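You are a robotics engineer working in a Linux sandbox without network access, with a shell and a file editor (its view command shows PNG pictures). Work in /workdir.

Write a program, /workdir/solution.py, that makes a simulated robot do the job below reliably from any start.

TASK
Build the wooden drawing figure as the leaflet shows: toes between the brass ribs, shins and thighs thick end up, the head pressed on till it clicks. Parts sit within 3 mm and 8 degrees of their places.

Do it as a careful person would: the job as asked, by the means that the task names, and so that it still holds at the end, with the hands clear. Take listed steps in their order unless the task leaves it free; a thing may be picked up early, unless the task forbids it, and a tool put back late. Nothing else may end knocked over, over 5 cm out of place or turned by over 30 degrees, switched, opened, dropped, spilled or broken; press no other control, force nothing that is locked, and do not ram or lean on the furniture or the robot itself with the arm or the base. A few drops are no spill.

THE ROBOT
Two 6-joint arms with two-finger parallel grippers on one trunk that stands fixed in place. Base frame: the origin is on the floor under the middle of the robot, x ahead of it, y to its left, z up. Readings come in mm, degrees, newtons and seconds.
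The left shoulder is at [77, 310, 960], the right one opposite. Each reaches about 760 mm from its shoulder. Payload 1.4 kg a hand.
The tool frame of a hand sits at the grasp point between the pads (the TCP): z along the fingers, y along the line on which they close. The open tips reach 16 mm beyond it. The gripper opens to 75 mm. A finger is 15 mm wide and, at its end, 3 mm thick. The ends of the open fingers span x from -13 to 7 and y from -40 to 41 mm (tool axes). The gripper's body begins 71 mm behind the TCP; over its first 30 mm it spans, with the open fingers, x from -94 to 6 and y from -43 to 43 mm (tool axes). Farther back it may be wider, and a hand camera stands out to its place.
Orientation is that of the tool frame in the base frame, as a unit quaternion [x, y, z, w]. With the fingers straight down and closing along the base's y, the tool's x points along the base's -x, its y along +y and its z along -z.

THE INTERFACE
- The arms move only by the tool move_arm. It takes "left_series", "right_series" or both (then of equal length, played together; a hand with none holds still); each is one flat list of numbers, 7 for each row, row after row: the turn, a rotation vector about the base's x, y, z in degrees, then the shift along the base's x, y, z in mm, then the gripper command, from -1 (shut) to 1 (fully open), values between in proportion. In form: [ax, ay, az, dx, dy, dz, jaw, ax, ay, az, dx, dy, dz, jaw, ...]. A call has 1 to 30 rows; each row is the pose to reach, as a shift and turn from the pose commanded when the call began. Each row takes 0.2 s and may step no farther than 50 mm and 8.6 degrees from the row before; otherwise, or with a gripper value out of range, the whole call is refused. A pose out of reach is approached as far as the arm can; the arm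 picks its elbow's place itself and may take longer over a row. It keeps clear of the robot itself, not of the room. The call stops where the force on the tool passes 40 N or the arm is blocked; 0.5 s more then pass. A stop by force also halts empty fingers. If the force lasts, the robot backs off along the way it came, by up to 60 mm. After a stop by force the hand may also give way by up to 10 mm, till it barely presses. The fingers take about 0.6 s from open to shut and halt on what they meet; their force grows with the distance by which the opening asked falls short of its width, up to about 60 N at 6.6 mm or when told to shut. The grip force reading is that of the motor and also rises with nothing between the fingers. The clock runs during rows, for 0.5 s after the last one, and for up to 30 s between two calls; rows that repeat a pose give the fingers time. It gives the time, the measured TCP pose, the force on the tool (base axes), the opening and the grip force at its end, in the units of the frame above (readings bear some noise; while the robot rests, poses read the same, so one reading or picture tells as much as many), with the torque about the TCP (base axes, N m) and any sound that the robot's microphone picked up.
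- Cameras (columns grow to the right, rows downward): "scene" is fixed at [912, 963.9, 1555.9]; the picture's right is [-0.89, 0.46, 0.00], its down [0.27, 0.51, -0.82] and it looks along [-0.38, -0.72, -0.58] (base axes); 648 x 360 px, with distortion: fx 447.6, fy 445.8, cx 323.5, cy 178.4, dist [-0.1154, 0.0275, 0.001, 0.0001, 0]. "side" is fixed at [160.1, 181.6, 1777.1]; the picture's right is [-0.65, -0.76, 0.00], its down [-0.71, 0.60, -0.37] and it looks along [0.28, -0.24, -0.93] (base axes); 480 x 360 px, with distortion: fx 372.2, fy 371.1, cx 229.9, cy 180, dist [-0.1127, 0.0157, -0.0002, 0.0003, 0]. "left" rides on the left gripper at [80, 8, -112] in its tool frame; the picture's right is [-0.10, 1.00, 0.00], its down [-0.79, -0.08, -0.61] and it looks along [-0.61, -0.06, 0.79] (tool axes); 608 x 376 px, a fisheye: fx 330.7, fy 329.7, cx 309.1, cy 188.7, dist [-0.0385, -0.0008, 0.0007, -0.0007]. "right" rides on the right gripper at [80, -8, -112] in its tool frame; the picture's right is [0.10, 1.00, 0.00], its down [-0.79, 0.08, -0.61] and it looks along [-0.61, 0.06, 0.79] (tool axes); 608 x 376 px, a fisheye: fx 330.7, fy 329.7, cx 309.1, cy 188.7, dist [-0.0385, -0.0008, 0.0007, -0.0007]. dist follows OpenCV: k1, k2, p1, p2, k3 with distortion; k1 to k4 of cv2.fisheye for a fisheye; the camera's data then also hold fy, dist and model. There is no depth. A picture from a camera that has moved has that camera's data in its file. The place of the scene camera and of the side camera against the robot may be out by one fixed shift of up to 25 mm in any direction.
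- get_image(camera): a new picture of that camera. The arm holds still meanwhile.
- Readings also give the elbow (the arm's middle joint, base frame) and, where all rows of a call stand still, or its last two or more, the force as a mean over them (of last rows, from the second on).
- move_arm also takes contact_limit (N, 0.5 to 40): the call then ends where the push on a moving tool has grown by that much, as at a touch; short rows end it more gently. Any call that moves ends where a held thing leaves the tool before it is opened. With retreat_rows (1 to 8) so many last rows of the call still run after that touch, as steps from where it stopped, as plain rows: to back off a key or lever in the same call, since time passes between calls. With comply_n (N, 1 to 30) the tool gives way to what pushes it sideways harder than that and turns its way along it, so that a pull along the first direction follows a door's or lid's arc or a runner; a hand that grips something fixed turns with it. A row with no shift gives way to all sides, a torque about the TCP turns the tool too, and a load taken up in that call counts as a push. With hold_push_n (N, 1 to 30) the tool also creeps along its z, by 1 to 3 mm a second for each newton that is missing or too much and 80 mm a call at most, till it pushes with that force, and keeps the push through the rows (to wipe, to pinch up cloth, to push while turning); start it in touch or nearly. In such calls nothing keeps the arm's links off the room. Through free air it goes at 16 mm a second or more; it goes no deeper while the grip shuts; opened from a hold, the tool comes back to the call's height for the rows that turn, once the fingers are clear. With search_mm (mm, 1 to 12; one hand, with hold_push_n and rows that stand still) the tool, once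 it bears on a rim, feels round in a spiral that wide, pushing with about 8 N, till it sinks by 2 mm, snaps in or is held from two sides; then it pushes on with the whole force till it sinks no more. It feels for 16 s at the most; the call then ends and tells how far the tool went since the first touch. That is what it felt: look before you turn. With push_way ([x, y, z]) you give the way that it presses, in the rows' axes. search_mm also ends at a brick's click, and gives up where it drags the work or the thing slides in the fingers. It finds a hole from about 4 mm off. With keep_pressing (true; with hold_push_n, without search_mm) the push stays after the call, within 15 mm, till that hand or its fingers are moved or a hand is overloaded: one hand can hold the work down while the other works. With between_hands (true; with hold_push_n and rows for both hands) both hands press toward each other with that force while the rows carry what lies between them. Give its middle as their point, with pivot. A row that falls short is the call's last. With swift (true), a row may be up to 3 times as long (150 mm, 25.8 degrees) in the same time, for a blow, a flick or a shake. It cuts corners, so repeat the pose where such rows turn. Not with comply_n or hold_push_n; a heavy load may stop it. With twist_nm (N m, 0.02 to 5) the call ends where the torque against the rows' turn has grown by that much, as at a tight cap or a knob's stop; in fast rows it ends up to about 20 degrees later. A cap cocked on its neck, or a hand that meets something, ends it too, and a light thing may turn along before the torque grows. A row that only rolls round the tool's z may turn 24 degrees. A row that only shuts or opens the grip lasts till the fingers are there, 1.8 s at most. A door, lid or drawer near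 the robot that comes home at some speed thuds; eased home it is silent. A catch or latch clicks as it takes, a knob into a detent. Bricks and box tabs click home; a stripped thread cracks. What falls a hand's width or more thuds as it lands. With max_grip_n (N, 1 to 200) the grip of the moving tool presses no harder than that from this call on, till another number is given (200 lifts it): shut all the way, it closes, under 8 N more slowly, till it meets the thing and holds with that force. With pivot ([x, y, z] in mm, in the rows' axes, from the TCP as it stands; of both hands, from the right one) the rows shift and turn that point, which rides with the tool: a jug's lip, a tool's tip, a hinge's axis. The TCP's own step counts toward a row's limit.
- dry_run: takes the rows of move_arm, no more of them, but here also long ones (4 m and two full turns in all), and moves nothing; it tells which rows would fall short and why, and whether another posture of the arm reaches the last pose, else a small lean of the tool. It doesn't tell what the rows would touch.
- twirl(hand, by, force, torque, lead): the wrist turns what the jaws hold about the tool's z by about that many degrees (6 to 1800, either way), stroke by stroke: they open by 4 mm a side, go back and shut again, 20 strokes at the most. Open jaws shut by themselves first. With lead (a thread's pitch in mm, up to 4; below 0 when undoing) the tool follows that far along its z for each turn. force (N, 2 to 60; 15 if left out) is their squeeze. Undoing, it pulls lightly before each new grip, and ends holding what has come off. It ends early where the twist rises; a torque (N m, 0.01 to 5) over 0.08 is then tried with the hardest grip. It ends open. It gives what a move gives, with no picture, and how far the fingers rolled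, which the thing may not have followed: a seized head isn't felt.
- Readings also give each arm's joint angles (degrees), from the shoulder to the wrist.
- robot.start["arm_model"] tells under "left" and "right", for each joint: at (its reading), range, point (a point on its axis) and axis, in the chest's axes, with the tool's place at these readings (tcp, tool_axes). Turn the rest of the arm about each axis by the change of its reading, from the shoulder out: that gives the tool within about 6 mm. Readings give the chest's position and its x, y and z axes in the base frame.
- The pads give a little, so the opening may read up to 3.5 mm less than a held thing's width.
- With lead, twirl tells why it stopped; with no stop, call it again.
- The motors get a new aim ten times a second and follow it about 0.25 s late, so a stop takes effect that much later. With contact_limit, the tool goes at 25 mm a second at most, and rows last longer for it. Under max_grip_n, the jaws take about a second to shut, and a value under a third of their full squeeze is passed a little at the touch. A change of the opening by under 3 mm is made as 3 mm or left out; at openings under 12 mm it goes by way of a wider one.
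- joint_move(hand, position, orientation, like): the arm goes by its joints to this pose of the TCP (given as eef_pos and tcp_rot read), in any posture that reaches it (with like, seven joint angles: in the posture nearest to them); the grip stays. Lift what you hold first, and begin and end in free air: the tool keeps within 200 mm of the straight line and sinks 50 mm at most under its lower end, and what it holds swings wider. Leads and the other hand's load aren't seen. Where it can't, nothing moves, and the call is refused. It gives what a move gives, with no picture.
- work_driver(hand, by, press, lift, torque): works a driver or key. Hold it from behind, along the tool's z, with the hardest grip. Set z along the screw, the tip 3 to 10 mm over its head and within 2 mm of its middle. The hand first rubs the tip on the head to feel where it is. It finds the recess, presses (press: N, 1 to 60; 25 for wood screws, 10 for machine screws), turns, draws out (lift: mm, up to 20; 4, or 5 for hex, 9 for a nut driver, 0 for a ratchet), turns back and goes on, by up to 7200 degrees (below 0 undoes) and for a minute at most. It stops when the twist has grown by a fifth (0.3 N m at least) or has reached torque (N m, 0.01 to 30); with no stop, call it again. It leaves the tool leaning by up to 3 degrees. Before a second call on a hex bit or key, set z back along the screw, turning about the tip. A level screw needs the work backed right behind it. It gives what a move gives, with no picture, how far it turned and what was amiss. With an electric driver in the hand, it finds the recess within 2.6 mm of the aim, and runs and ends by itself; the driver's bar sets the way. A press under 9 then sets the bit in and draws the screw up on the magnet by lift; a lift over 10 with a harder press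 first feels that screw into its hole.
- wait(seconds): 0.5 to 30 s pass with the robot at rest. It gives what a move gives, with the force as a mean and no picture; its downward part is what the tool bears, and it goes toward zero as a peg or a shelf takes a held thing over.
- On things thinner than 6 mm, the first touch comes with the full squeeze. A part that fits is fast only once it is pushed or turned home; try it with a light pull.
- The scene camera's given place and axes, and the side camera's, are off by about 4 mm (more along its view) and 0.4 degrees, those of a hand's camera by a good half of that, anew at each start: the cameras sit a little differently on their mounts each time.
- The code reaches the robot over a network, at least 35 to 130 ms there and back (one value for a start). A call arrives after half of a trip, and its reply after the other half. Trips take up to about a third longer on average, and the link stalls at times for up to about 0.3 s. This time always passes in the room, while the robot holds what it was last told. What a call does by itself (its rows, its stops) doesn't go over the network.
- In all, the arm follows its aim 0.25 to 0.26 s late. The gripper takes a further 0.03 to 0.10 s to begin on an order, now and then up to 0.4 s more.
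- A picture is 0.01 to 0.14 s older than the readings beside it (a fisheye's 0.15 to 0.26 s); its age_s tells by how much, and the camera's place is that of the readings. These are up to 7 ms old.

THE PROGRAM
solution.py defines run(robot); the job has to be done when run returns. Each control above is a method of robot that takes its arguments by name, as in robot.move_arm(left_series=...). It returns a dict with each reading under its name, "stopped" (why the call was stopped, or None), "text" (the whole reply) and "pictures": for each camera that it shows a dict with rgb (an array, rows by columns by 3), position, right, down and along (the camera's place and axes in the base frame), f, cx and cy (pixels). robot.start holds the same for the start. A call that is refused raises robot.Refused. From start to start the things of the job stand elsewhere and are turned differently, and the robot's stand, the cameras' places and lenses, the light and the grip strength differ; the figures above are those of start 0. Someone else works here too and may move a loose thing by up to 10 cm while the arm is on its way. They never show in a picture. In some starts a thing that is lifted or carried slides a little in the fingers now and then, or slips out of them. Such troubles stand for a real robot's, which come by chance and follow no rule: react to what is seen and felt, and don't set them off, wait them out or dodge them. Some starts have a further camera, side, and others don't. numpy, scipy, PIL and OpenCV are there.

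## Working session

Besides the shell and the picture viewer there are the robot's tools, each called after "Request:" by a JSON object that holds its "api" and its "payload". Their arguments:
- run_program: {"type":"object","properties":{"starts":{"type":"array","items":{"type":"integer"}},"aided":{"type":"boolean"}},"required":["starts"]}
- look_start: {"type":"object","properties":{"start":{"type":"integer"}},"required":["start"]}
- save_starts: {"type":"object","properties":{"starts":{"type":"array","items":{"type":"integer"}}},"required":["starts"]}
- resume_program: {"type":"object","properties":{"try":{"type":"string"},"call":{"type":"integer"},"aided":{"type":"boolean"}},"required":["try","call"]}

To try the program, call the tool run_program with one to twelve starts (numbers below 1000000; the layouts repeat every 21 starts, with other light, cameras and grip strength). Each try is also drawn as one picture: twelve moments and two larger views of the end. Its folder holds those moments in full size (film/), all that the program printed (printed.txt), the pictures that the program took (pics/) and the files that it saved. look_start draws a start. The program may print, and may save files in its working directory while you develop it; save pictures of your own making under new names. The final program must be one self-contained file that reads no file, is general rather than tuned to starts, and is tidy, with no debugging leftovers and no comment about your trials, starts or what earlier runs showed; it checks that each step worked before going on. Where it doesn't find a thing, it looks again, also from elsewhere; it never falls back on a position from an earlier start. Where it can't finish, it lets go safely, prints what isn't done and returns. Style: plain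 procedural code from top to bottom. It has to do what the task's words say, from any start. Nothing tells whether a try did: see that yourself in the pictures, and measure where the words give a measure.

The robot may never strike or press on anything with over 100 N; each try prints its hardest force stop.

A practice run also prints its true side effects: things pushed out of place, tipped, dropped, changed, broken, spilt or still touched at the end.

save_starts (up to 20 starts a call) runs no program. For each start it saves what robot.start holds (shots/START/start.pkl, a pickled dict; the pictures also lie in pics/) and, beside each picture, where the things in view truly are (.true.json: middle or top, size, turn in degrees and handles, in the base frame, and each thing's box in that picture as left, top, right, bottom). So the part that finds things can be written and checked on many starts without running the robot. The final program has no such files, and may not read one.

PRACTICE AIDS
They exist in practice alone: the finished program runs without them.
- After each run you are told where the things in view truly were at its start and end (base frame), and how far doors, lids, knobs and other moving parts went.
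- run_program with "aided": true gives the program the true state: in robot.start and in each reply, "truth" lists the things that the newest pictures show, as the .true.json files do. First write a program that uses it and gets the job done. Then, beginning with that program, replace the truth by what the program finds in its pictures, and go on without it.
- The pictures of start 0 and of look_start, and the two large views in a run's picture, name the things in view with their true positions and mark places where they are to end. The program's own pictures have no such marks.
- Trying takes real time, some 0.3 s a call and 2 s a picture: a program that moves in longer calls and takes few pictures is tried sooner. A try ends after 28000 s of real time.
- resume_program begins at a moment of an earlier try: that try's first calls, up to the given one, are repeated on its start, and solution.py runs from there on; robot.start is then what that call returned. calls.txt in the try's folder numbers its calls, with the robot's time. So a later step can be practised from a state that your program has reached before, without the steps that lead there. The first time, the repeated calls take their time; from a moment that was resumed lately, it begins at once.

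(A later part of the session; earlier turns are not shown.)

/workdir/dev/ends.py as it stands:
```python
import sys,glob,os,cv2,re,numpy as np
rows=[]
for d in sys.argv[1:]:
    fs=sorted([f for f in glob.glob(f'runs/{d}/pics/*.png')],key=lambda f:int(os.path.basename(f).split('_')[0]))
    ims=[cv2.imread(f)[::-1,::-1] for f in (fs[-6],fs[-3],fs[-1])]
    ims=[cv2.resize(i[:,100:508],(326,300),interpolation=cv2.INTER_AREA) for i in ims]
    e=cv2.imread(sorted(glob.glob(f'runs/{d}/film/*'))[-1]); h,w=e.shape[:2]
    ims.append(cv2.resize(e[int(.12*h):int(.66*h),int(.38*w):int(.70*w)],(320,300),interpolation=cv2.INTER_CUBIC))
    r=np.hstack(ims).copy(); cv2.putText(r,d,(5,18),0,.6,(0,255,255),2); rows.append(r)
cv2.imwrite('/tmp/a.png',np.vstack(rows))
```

View /tmp/a.png

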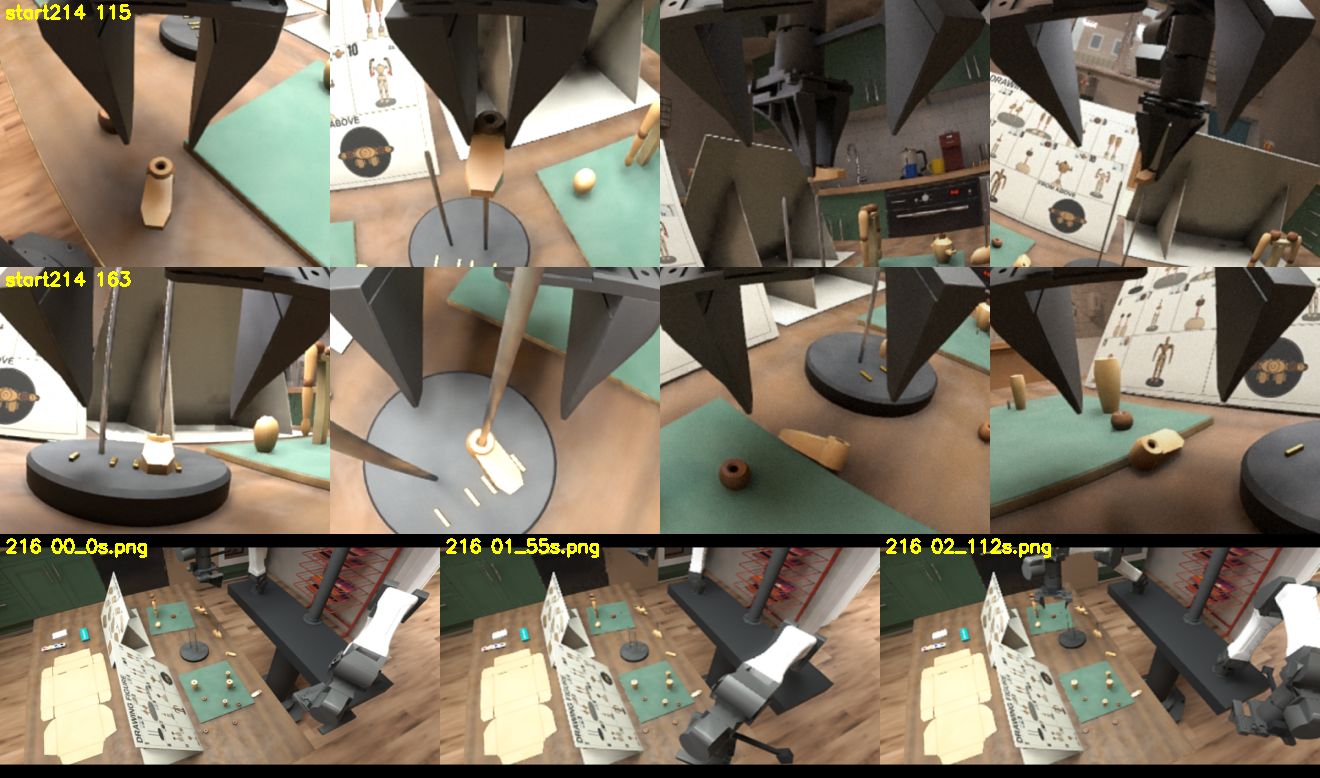

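View /tmp/e.png

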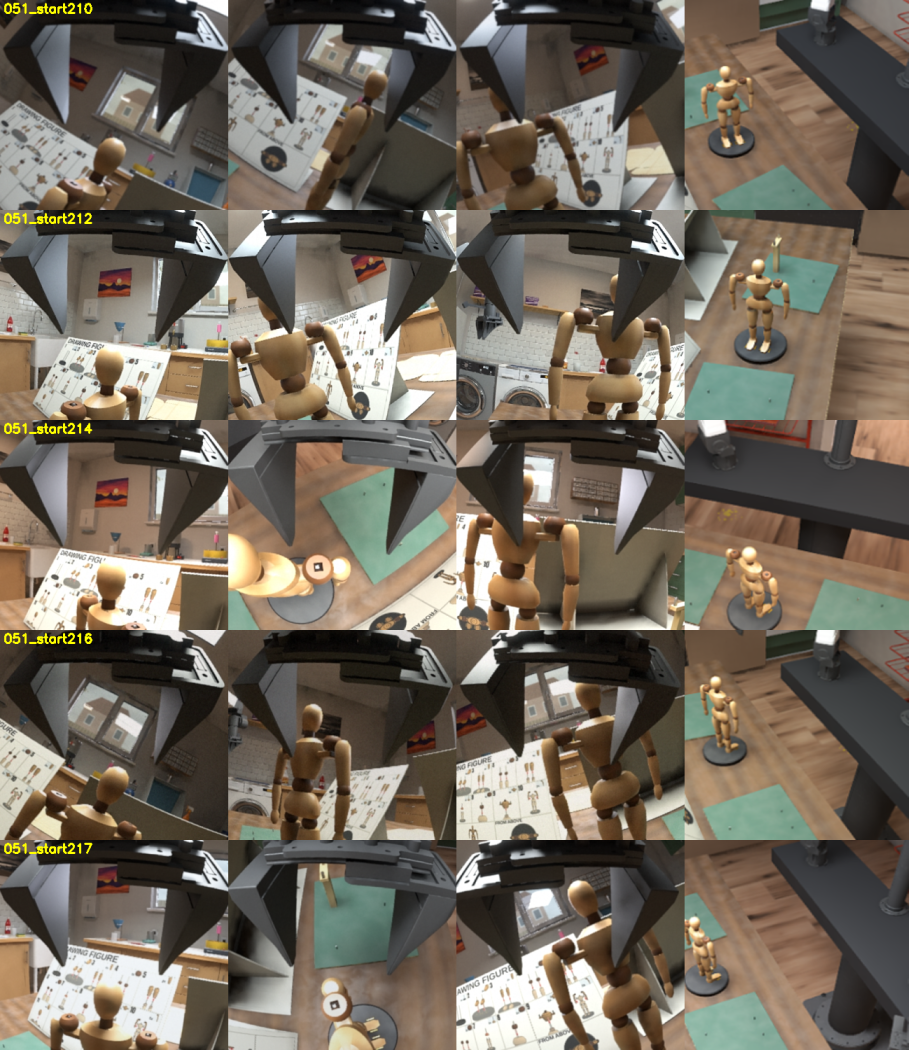

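View /tmp/l.png

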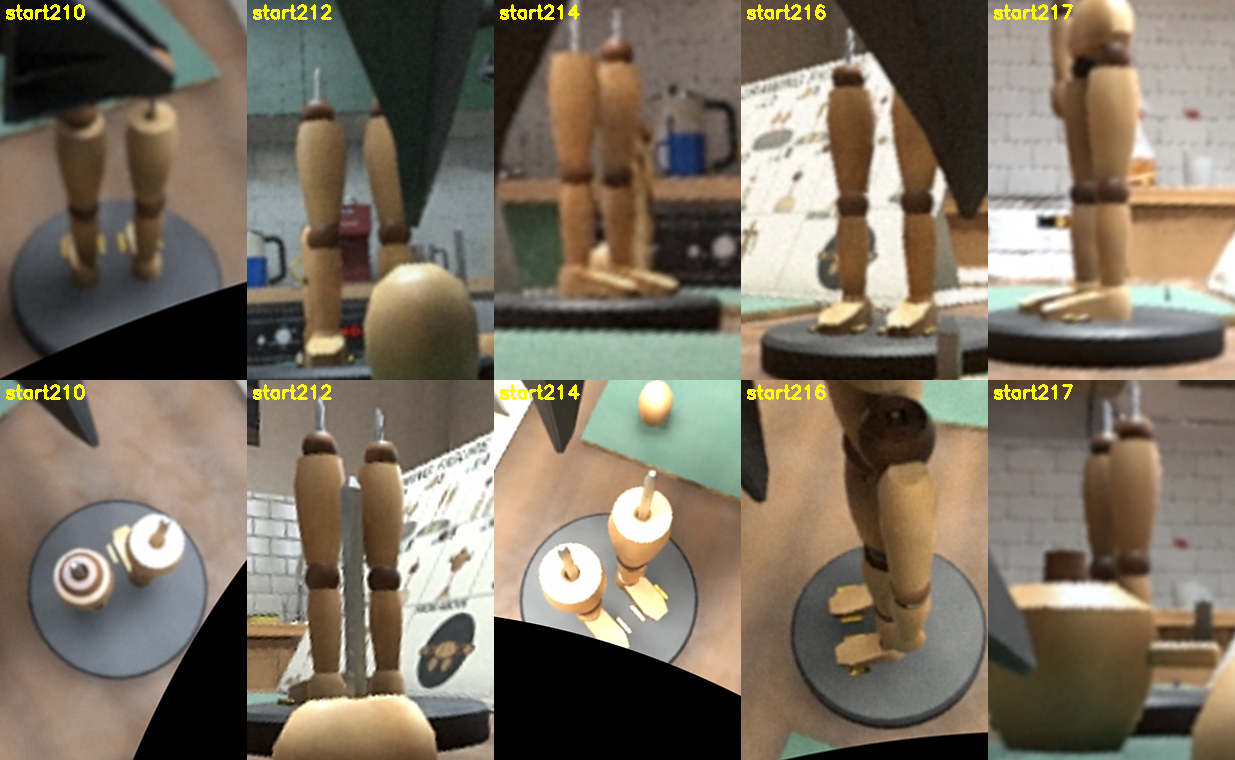

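Request:
{"api": "run_program", "payload": {"starts": [211,213,215,218,219,220]}}

```text
start 211: the program ran to its end; ended at 2898 s after 1239 calls; force stops 0; side effects: none; picture: runs/052_start211/film.png
truly, at the start (base frame, mm): figure stand middle [495.0, 15.0, 817.0], turned -167.0 degrees; wooden foot middle [548.0, 304.0, 743.0], turned 155.0 degrees; wooden foot middle [480.0, 445.0, 738.0], turned 67.0 degrees; wooden shin middle [373.0, 252.0, 759.0], turned -145.0 degrees; wooden shin middle [430.0, 352.0, 759.0], turned -90.0 degrees; small joint ball middle [336.0, 108.0, 736.0], turned 77.0 degrees; small joint ball middle [554.0, 239.0, 739.0], turned 85.0 degrees; wooden thigh middle [500.0, 232.0, 766.0], turned -90.0 degrees; wooden thigh middle [360.0, 292.0, 766.0], turned -90.0 degrees; small joint ball middle [354.0, 32.0, 736.0], turned 119.0 degrees; small joint ball middle [291.0, 216.0, 736.0], turned 42.0 degrees; wooden pelvis middle [367.0, -442.0, 781.0], turned 148.0 degrees; large waist ball middle [551.0, -305.0, 742.0], turned -100.0 degrees; wooden chest middle [289.0, -323.0, 759.0], turned -119.0 degrees; wooden arm middle [490.0, -282.0, 811.0], turned -90.0 degrees; wooden arm middle [490.0, -228.0, 811.0], turned 90.0 degrees
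truly, at the end (base frame, mm): figure stand middle [494.0, 15.0, 817.0], turned -167.0 degrees; wooden foot middle [474.0, 24.0, 756.0], turned -166.0 degrees; wooden foot middle [509.0, 32.0, 756.0], turned -168.0 degrees; wooden shin middle [512.0, 19.0, 784.0], turned 102.0 degrees; wooden shin middle [477.0, 11.0, 784.0], turned -88.0 degrees; small joint ball middle [476.0, 10.0, 878.0], turned 11.0 degrees; small joint ball middle [512.0, 19.0, 878.0], turned 153.0 degrees; wooden thigh middle [511.0, 19.0, 845.0], turned -30.0 degrees; wooden thigh middle [476.0, 11.0, 845.0], turned 178.0 degrees; small joint ball middle [477.0, 10.0, 811.0], turned 159.0 degrees; small joint ball middle [512.0, 19.0, 811.0], turned -22.0 degrees; wooden pelvis middle [495.0, 16.0, 935.0], turned -167.0 degrees; large waist ball middle [494.0, 15.0, 920.0], turned -91.0 degrees; wooden chest middle [494.0, 15.0, 957.0], turned -167.0 degrees; wooden arm middle [447.0, 3.0, 916.0], turned -167.0 degrees; wooden arm middle [541.0, 27.0, 916.0], turned 13.0 degrees
Setback: the foot isn't where it was
The figure is built.

start 213: the program ran to its end; ended at 2784 s after 1182 calls; force stops 0; side effects: none; picture: runs/052_start213/film.png
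truly, at the start (base frame, mm): figure stand middle [486.0, -14.0, 817.0], turned -21.0 degrees; wooden foot middle [423.0, 196.0, 747.0], turned 28.0 degrees; wooden foot middle [495.0, 380.0, 738.0], turned -157.0 degrees; wooden shin middle [360.0, 185.0, 759.0], turned -90.0 degrees; wooden shin middle [430.0, 305.0, 759.0], turned -90.0 degrees; small joint ball middle [295.0, -51.0, 736.0], turned 19.0 degrees; small joint ball middle [312.0, 26.0, 736.0], turned 39.0 degrees; wooden thigh middle [500.0, 185.0, 766.0], turned -90.0 degrees; wooden thigh middle [346.0, 260.0, 766.0], turned 41.0 degrees; small joint ball middle [572.0, 130.0, 736.0], turned 111.0 degrees; small joint ball middle [280.0, 191.0, 736.0], turned -16.0 degrees; wooden pelvis middle [381.0, -256.0, 790.0], turned 10.0 degrees; large waist ball middle [414.0, -355.0, 747.0], turned -140.0 degrees; wooden chest middle [335.0, -324.0, 768.0], turned -33.0 degrees; wooden arm middle [484.0, -355.0, 811.0], turned -103.0 degrees; wooden arm middle [497.0, -302.0, 811.0], turned 77.0 degrees
truly, at the end (base frame, mm): figure stand middle [486.0, -14.0, 817.0], turned -21.0 degrees; wooden foot middle [465.0, -21.0, 756.0], turned -18.0 degrees; wooden foot middle [499.0, -33.0, 756.0], turned -18.0 degrees; wooden shin middle [469.0, -7.0, 784.0], turned -110.0 degrees; wooden shin middle [504.0, -20.0, 784.0], turned -130.0 degrees; small joint ball middle [470.0, -8.0, 878.0], turned -48.0 degrees; small joint ball middle [504.0, -21.0, 878.0], turned 18.0 degrees; wooden thigh middle [469.0, -8.0, 845.0], turned -79.0 degrees; wooden thigh middle [504.0, -21.0, 845.0], turned -41.0 degrees; small joint ball middle [470.0, -8.0, 811.0], turned 86.0 degrees; small joint ball middle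 [503.0, -20.0, 811.0], turned -10.0 degrees; wooden pelvis middle [487.0, -14.0, 935.0], turned 159.0 degrees; large waist ball middle [487.0, -14.0, 920.0], turned -161.0 degrees; wooden chest middle [487.0, -15.0, 957.0], turned -21.0 degrees; wooden arm middle [442.0, 2.0, 916.0], turned 159.0 degrees; wooden arm middle [532.0, -32.0, 916.0], turned -21.0 degrees
The figure is built.

start 215: the program ran to its end; ended at 2986 s after 1306 calls; force stops 0; side effects: none; picture: runs/052_start215/film.png
truly, at the start (base frame, mm): figure stand middle [449.0, -69.0, 817.0], turned -87.0 degrees; wooden foot middle [350.0, 44.0, 738.0], turned -57.0 degrees; wooden foot middle [330.0, -33.0, 738.0], turned 12.0 degrees; wooden shin middle [419.0, 150.0, 759.0], turned -91.0 degrees; wooden shin middle [492.0, 268.0, 759.0], turned -91.0 degrees; small joint ball middle [335.0, -102.0, 736.0], turned -149.0 degrees; small joint ball middle [568.0, 216.0, 745.0], turned 140.0 degrees; wooden thigh middle [571.0, 141.0, 766.0], turned 92.0 degrees; wooden thigh middle [420.0, 210.0, 766.0], turned -91.0 degrees; small joint ball middle [474.0, 362.0, 736.0], turned -114.0 degrees; small joint ball middle [564.0, 68.0, 745.0], turned -27.0 degrees; wooden pelvis middle [607.0, -193.0, 781.0], turned -95.0 degrees; large waist ball middle [319.0, -318.0, 738.0], turned -152.0 degrees; wooden chest middle [404.0, -245.0, 768.0], turned -70.0 degrees; wooden arm middle [540.0, -383.0, 811.0], turned -90.0 degrees; wooden arm middle [540.0, -328.0, 811.0], turned 90.0 degrees
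truly, at the end (base frame, mm): figure stand middle [449.0, -69.0, 817.0], turned -87.0 degrees; wooden foot middle [436.0, -88.0, 756.0], turned -87.0 degrees; wooden foot middle [434.0, -52.0, 756.0], turned -85.0 degrees; wooden shin middle [450.0, -87.0, 784.0], turned -87.0 degrees; wooden shin middle [448.0, -51.0, 784.0], turned -88.0 degrees; small joint ball middle [450.0, -88.0, 878.0], turned -24.0 degrees; small joint ball middle [450.0, -87.0, 811.0], turned -152.0 degrees; wooden thigh middle [450.0, -88.0, 845.0], turned 40.0 degrees; wooden thigh middle [448.0, -51.0, 845.0], turned -175.0 degrees; small joint ball middle [448.0, -50.0, 878.0], turned -168.0 degrees; small joint ball middle [448.0, -51.0, 811.0], turned -40.0 degrees; wooden pelvis middle [448.0, -69.0, 935.0], turned -87.0 degrees; large waist ball middle [448.0, -69.0, 920.0], turned 171.0 degrees; wooden chest middle [449.0, -69.0, 957.0], turned -87.0 degrees; wooden arm middle [452.0, -118.0, 916.0], turned -87.0 degrees; wooden arm middle [446.0, -21.0, 916.0], turned 93.0 degrees
Setback: the ball isn't where it was
The figure is built.

start 218: the program ran to its end; ended at 3069 s after 1335 calls; force stops 0; side effects: none; picture: runs/052_start218/film.png
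truly, at the start (base frame, mm): figure stand middle [473.0, -105.0, 817.0], turned 0.0 degrees; wooden foot middle [387.0, 260.0, 742.0], turned -88.0 degrees; wooden foot middle [334.0, -132.0, 738.0], turned -10.0 degrees; wooden shin middle [408.0, 95.0, 759.0], turned -91.0 degrees; wooden shin middle [481.0, 214.0, 759.0], turned -91.0 degrees; small joint ball middle [318.0, 28.0, 736.0], turned 80.0 degrees; small joint ball middle [380.0, -165.0, 736.0], turned 21.0 degrees; wooden thigh middle [548.0, 92.0, 766.0], turned -91.0 degrees; wooden thigh middle [409.0, 155.0, 766.0], turned -91.0 degrees; small joint ball middle [403.0, -206.0, 736.0], turned 170.0 degrees; small joint ball middle [619.0, 145.0, 736.0], turned 179.0 degrees; wooden pelvis middle [335.0, -292.0, 781.0], turned -58.0 degrees; large waist ball middle [472.0, -303.0, 747.0], turned -145.0 degrees; wooden chest middle [341.0, -403.0, 746.0], turned 80.0 degrees; wooden arm middle [560.0, -431.0, 811.0], turned -94.0 degrees; wooden arm middle [564.0, -376.0, 811.0], turned 86.0 degrees
truly, at the end (base frame, mm): figure stand middle [473.0, -105.0, 817.0], turned 0.0 degrees; wooden foot middle [455.0, -119.0, 756.0], turned -1.0 degrees; wooden foot middle [491.0, -120.0, 756.0], turned 1.0 degrees; wooden shin middle [456.0, -105.0, 784.0], turned -92.0 degrees; wooden shin middle [492.0, -106.0, 784.0], turned -126.0 degrees; small joint ball middle [455.0, -106.0, 811.0], turned 25.0 degrees; small joint ball middle [491.0, -105.0, 878.0], turned 78.0 degrees; wooden thigh middle [455.0, -106.0, 845.0], turned -92.0 degrees; wooden thigh middle [491.0, -106.0, 845.0], turned -150.0 degrees; small joint ball middle [455.0, -105.0, 878.0], turned 130.0 degrees; small joint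 ball middle [492.0, -105.0, 811.0], turned -169.0 degrees; wooden pelvis middle [473.0, -105.0, 935.0], turned 0.0 degrees; large waist ball middle [473.0, -105.0, 920.0], turned -171.0 degrees; wooden chest middle [473.0, -105.0, 957.0], turned 179.0 degrees; wooden arm middle [521.0, -105.0, 916.0], turned -1.0 degrees; wooden arm middle [425.0, -104.0, 916.0], turned 179.0 degrees
Setback: the head has moved
Setback: the head isn't where it was
Setback: the right arm finds no free way
Setback: the right arm finds no free way
The figure is built.

start 219: the program ran to its end; ended at 2811 s after 1213 calls; force stops 0; side effects: none; picture: runs/052_start219/film.png
truly, at the start (base frame, mm): figure stand middle [452.0, -96.0, 817.0], turned -80.0 degrees; wooden foot middle [314.0, -133.0, 738.0], turned 145.0 degrees; wooden foot middle [497.0, 47.0, 747.0], turned 37.0 degrees; wooden shin middle [360.0, 135.0, 759.0], turned -90.0 degrees; wooden shin middle [444.0, 229.0, 759.0], turned 111.0 degrees; small joint ball middle [343.0, -40.0, 736.0], turned 17.0 degrees; small joint ball middle [273.0, 263.0, 736.0], turned 146.0 degrees; wooden thigh middle [500.0, 135.0, 766.0], turned -90.0 degrees; wooden thigh middle [360.0, 195.0, 766.0], turned -90.0 degrees; small joint ball middle [539.0, 178.0, 745.0], turned -99.0 degrees; small joint ball middle [443.0, 372.0, 736.0], turned -9.0 degrees; wooden pelvis middle [433.0, -393.0, 790.0], turned 155.0 degrees; large waist ball middle [414.0, -255.0, 747.0], turned 122.0 degrees; wooden chest middle [512.0, -515.0, 759.0], turned 109.0 degrees; wooden arm middle [490.0, -382.0, 811.0], turned -90.0 degrees; wooden arm middle [490.0, -328.0, 811.0], turned 90.0 degrees
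truly, at the end (base frame, mm): figure stand middle [452.0, -96.0, 817.0], turned -80.0 degrees; wooden foot middle [436.0, -80.0, 756.0], turned -81.0 degrees; wooden foot middle [442.0, -115.0, 756.0], turned -81.0 degrees; wooden shin middle [456.0, -113.0, 784.0], turned -94.0 degrees; wooden shin middle [449.0, -77.0, 784.0], turned 108.0 degrees; small joint ball middle [449.0, -78.0, 811.0], turned -96.0 degrees; small joint ball middle [456.0, -114.0, 878.0], turned 126.0 degrees; wooden thigh middle [448.0, -77.0, 845.0], turned -92.0 degrees; wooden thigh middle [456.0, -113.0, 845.0], turned -89.0 degrees; small joint ball middle [448.0, -78.0, 878.0], turned -124.0 degrees; small joint ball middle [455.0, -113.0, 811.0], turned -52.0 degrees; wooden pelvis middle [452.0, -95.0, 935.0], turned 100.0 degrees; large waist ball middle [453.0, -94.0, 920.0], turned 169.0 degrees; wooden chest middle [452.0, -95.0, 957.0], turned 100.0 degrees; wooden arm middle [461.0, -142.0, 916.0], turned -80.0 degrees; wooden arm middle [444.0, -47.0, 916.0], turned 100.0 degrees
Setback: the foot has moved
Setback: the foot isn't where it was
The figure is built.

start 220: the program ran to its end; ended at 2771 s after 1215 calls; force stops 0; side effects: none; picture: runs/052_start220/film.png
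truly, at the start (base frame, mm): figure stand middle [504.0, -62.0, 817.0], turned 86.0 degrees; wooden foot middle [319.0, 6.0, 738.0], turned -14.0 degrees; wooden foot middle [529.0, 335.0, 738.0], turned 147.0 degrees; wooden shin middle [410.0, 135.0, 759.0], turned -90.0 degrees; wooden shin middle [466.0, 264.0, 759.0], turned -81.0 degrees; small joint ball middle [633.0, -30.0, 736.0], turned -106.0 degrees; small joint ball middle [492.0, 65.0, 745.0], turned -65.0 degrees; wooden thigh middle [550.0, 135.0, 766.0], turned -90.0 degrees; wooden thigh middle [410.0, 195.0, 766.0], turned -90.0 degrees; small joint ball middle [602.0, 343.0, 736.0], turned -68.0 degrees; small joint ball middle [584.0, 299.0, 736.0], turned -139.0 degrees; wooden pelvis middle [375.0, -182.0, 781.0], turned 10.0 degrees; large waist ball middle [368.0, -351.0, 743.0], turned 66.0 degrees; wooden chest middle [347.0, -442.0, 759.0], turned -62.0 degrees; wooden arm middle [549.0, -434.0, 811.0], turned -98.0 degrees; wooden arm middle [556.0, -380.0, 811.0], turned 82.0 degrees
truly, at the end (base frame, mm): figure stand middle [504.0, -62.0, 817.0], turned 86.0 degrees; wooden foot middle [517.0, -81.0, 756.0], turned 87.0 degrees; wooden foot middle [519.0, -45.0, 756.0], turned 89.0 degrees; wooden shin middle [503.0, -80.0, 784.0], turned -121.0 degrees; wooden shin middle [505.0, -44.0, 784.0], turned -71.0 degrees; small joint ball middle [504.0, -44.0, 811.0], turned -119.0 degrees; small joint ball middle [503.0, -80.0, 811.0], turned -72.0 degrees; wooden thigh middle [505.0, -44.0, 845.0], turned -128.0 degrees; wooden thigh middle [503.0, -80.0, 845.0], turned -119.0 degrees; small joint ball middle [505.0, -44.0, 878.0], turned -107.0 degrees; small joint ball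 middle [503.0, -80.0, 878.0], turned 125.0 degrees; wooden pelvis middle [504.0, -61.0, 935.0], turned 87.0 degrees; large waist ball middle [505.0, -60.0, 920.0], turned 93.0 degrees; wooden chest middle [504.0, -61.0, 957.0], turned 87.0 degrees; wooden arm middle [502.0, -110.0, 916.0], turned -93.0 degrees; wooden arm middle [507.0, -13.0, 916.0], turned 87.0 degrees
Setback: the chest isn't where it was
The figure is built.
```

```bash
cd /workdir; python3 dev/ends.py 052_start211 052_start213 052_start215 052_start218 052_start219 052_start220; cp /tmp/a.png /tmp/e.png; python3 dev/legs.py 052_start211,494,15,-167 052_start213,486,-14,-21 052_start215,449,-69,-87 052_start218,473,-105,0 052_start219,452,-96,-80 052_start220,504,-62,86; python3 - <<'E'
import cv2
for f,k in (('e',.65),('a',.75)):
    i=cv2.imread(f'/tmp/{f}.png'); cv2.imwrite(f'/tmp/{f}.png',cv2.resize(i,None,fx=k,fy=k,interpolation=cv2.INTER_AREA))
E
cat src/*.py | cmp - solution.py && cmp solution.py runs/052_start211/solution.py && cmp solution.py runs/049_start200/solution.py && echo same file; grep -nE "open\(|pickle|truth|imwrite|TAP|sleep" solution.py; grep -l Setback runs/049*/printed.txt runs/05[012]*/printed.txt | wc -l; cat runs/049*/printed.txt runs/05[012]*/printed.txt | sort | uniq -c
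```

```text
same file
12
      1 Setback: no grip gets a foot to its place
      2 Setback: the ball isn't where it was
      1 Setback: the chest has slipped out
      1 Setback: the chest isn't in its seat
      2 Setback: the chest isn't where it was
      2 Setback: the foot has moved
      5 Setback: the foot isn't where it was
      1 Setback: the head has moved
      2 Setback: the head isn't where it was
      1 Setback: the left arm was stopped
      2 Setback: the right arm finds no free way
      1 Setback: the waist doesn't go on
      1 Setback: the waist isn't seen in the hand
      1 Setback: the waist isn't where it was
     21 The figure is built.
```

View /tmp/e.png

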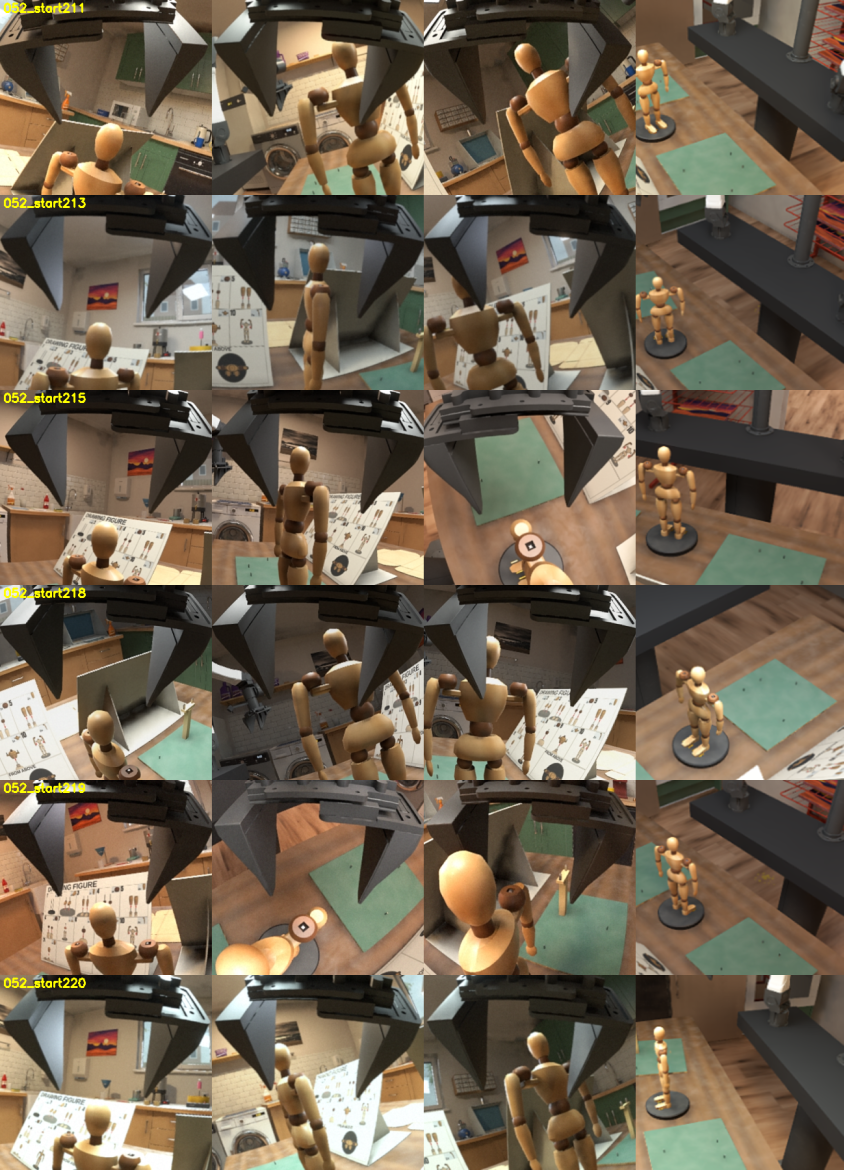

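View /tmp/a.png

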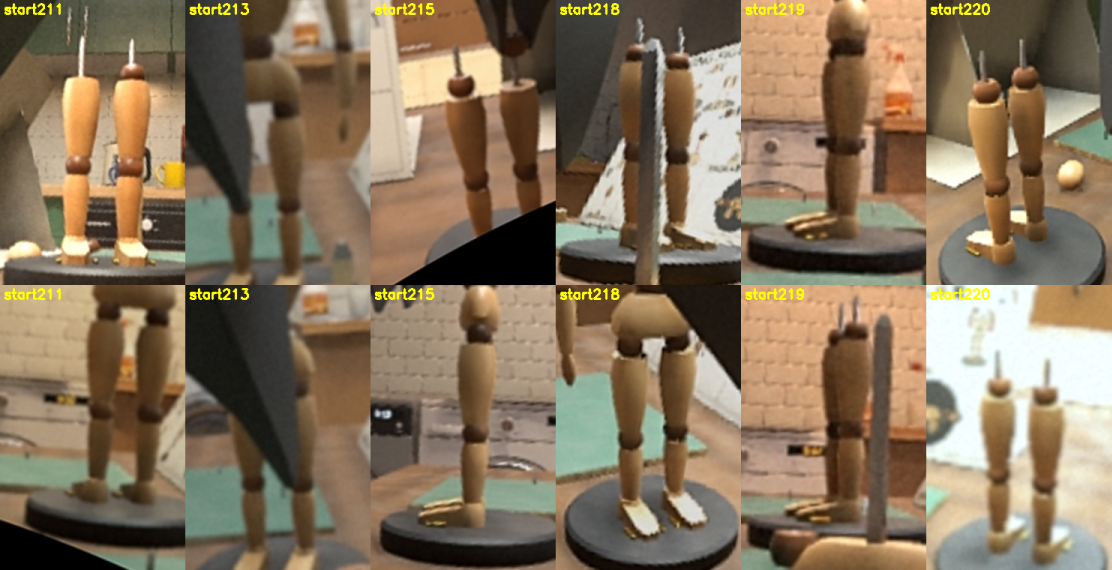

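```bash
cd /workdir && ls -l solution.py && cat src/*.py | cmp - solution.py && echo same_as_src && python3 -m py_compile solution.py && echo compiles && grep -nE "open\(|pickle|np\.load|imread|imwrite|truth|\.save\(" solution.py | head
```

```text
-rw-r--r-- 1 agent agent 109168 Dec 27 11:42 solution.py
same_as_src
compiles
```

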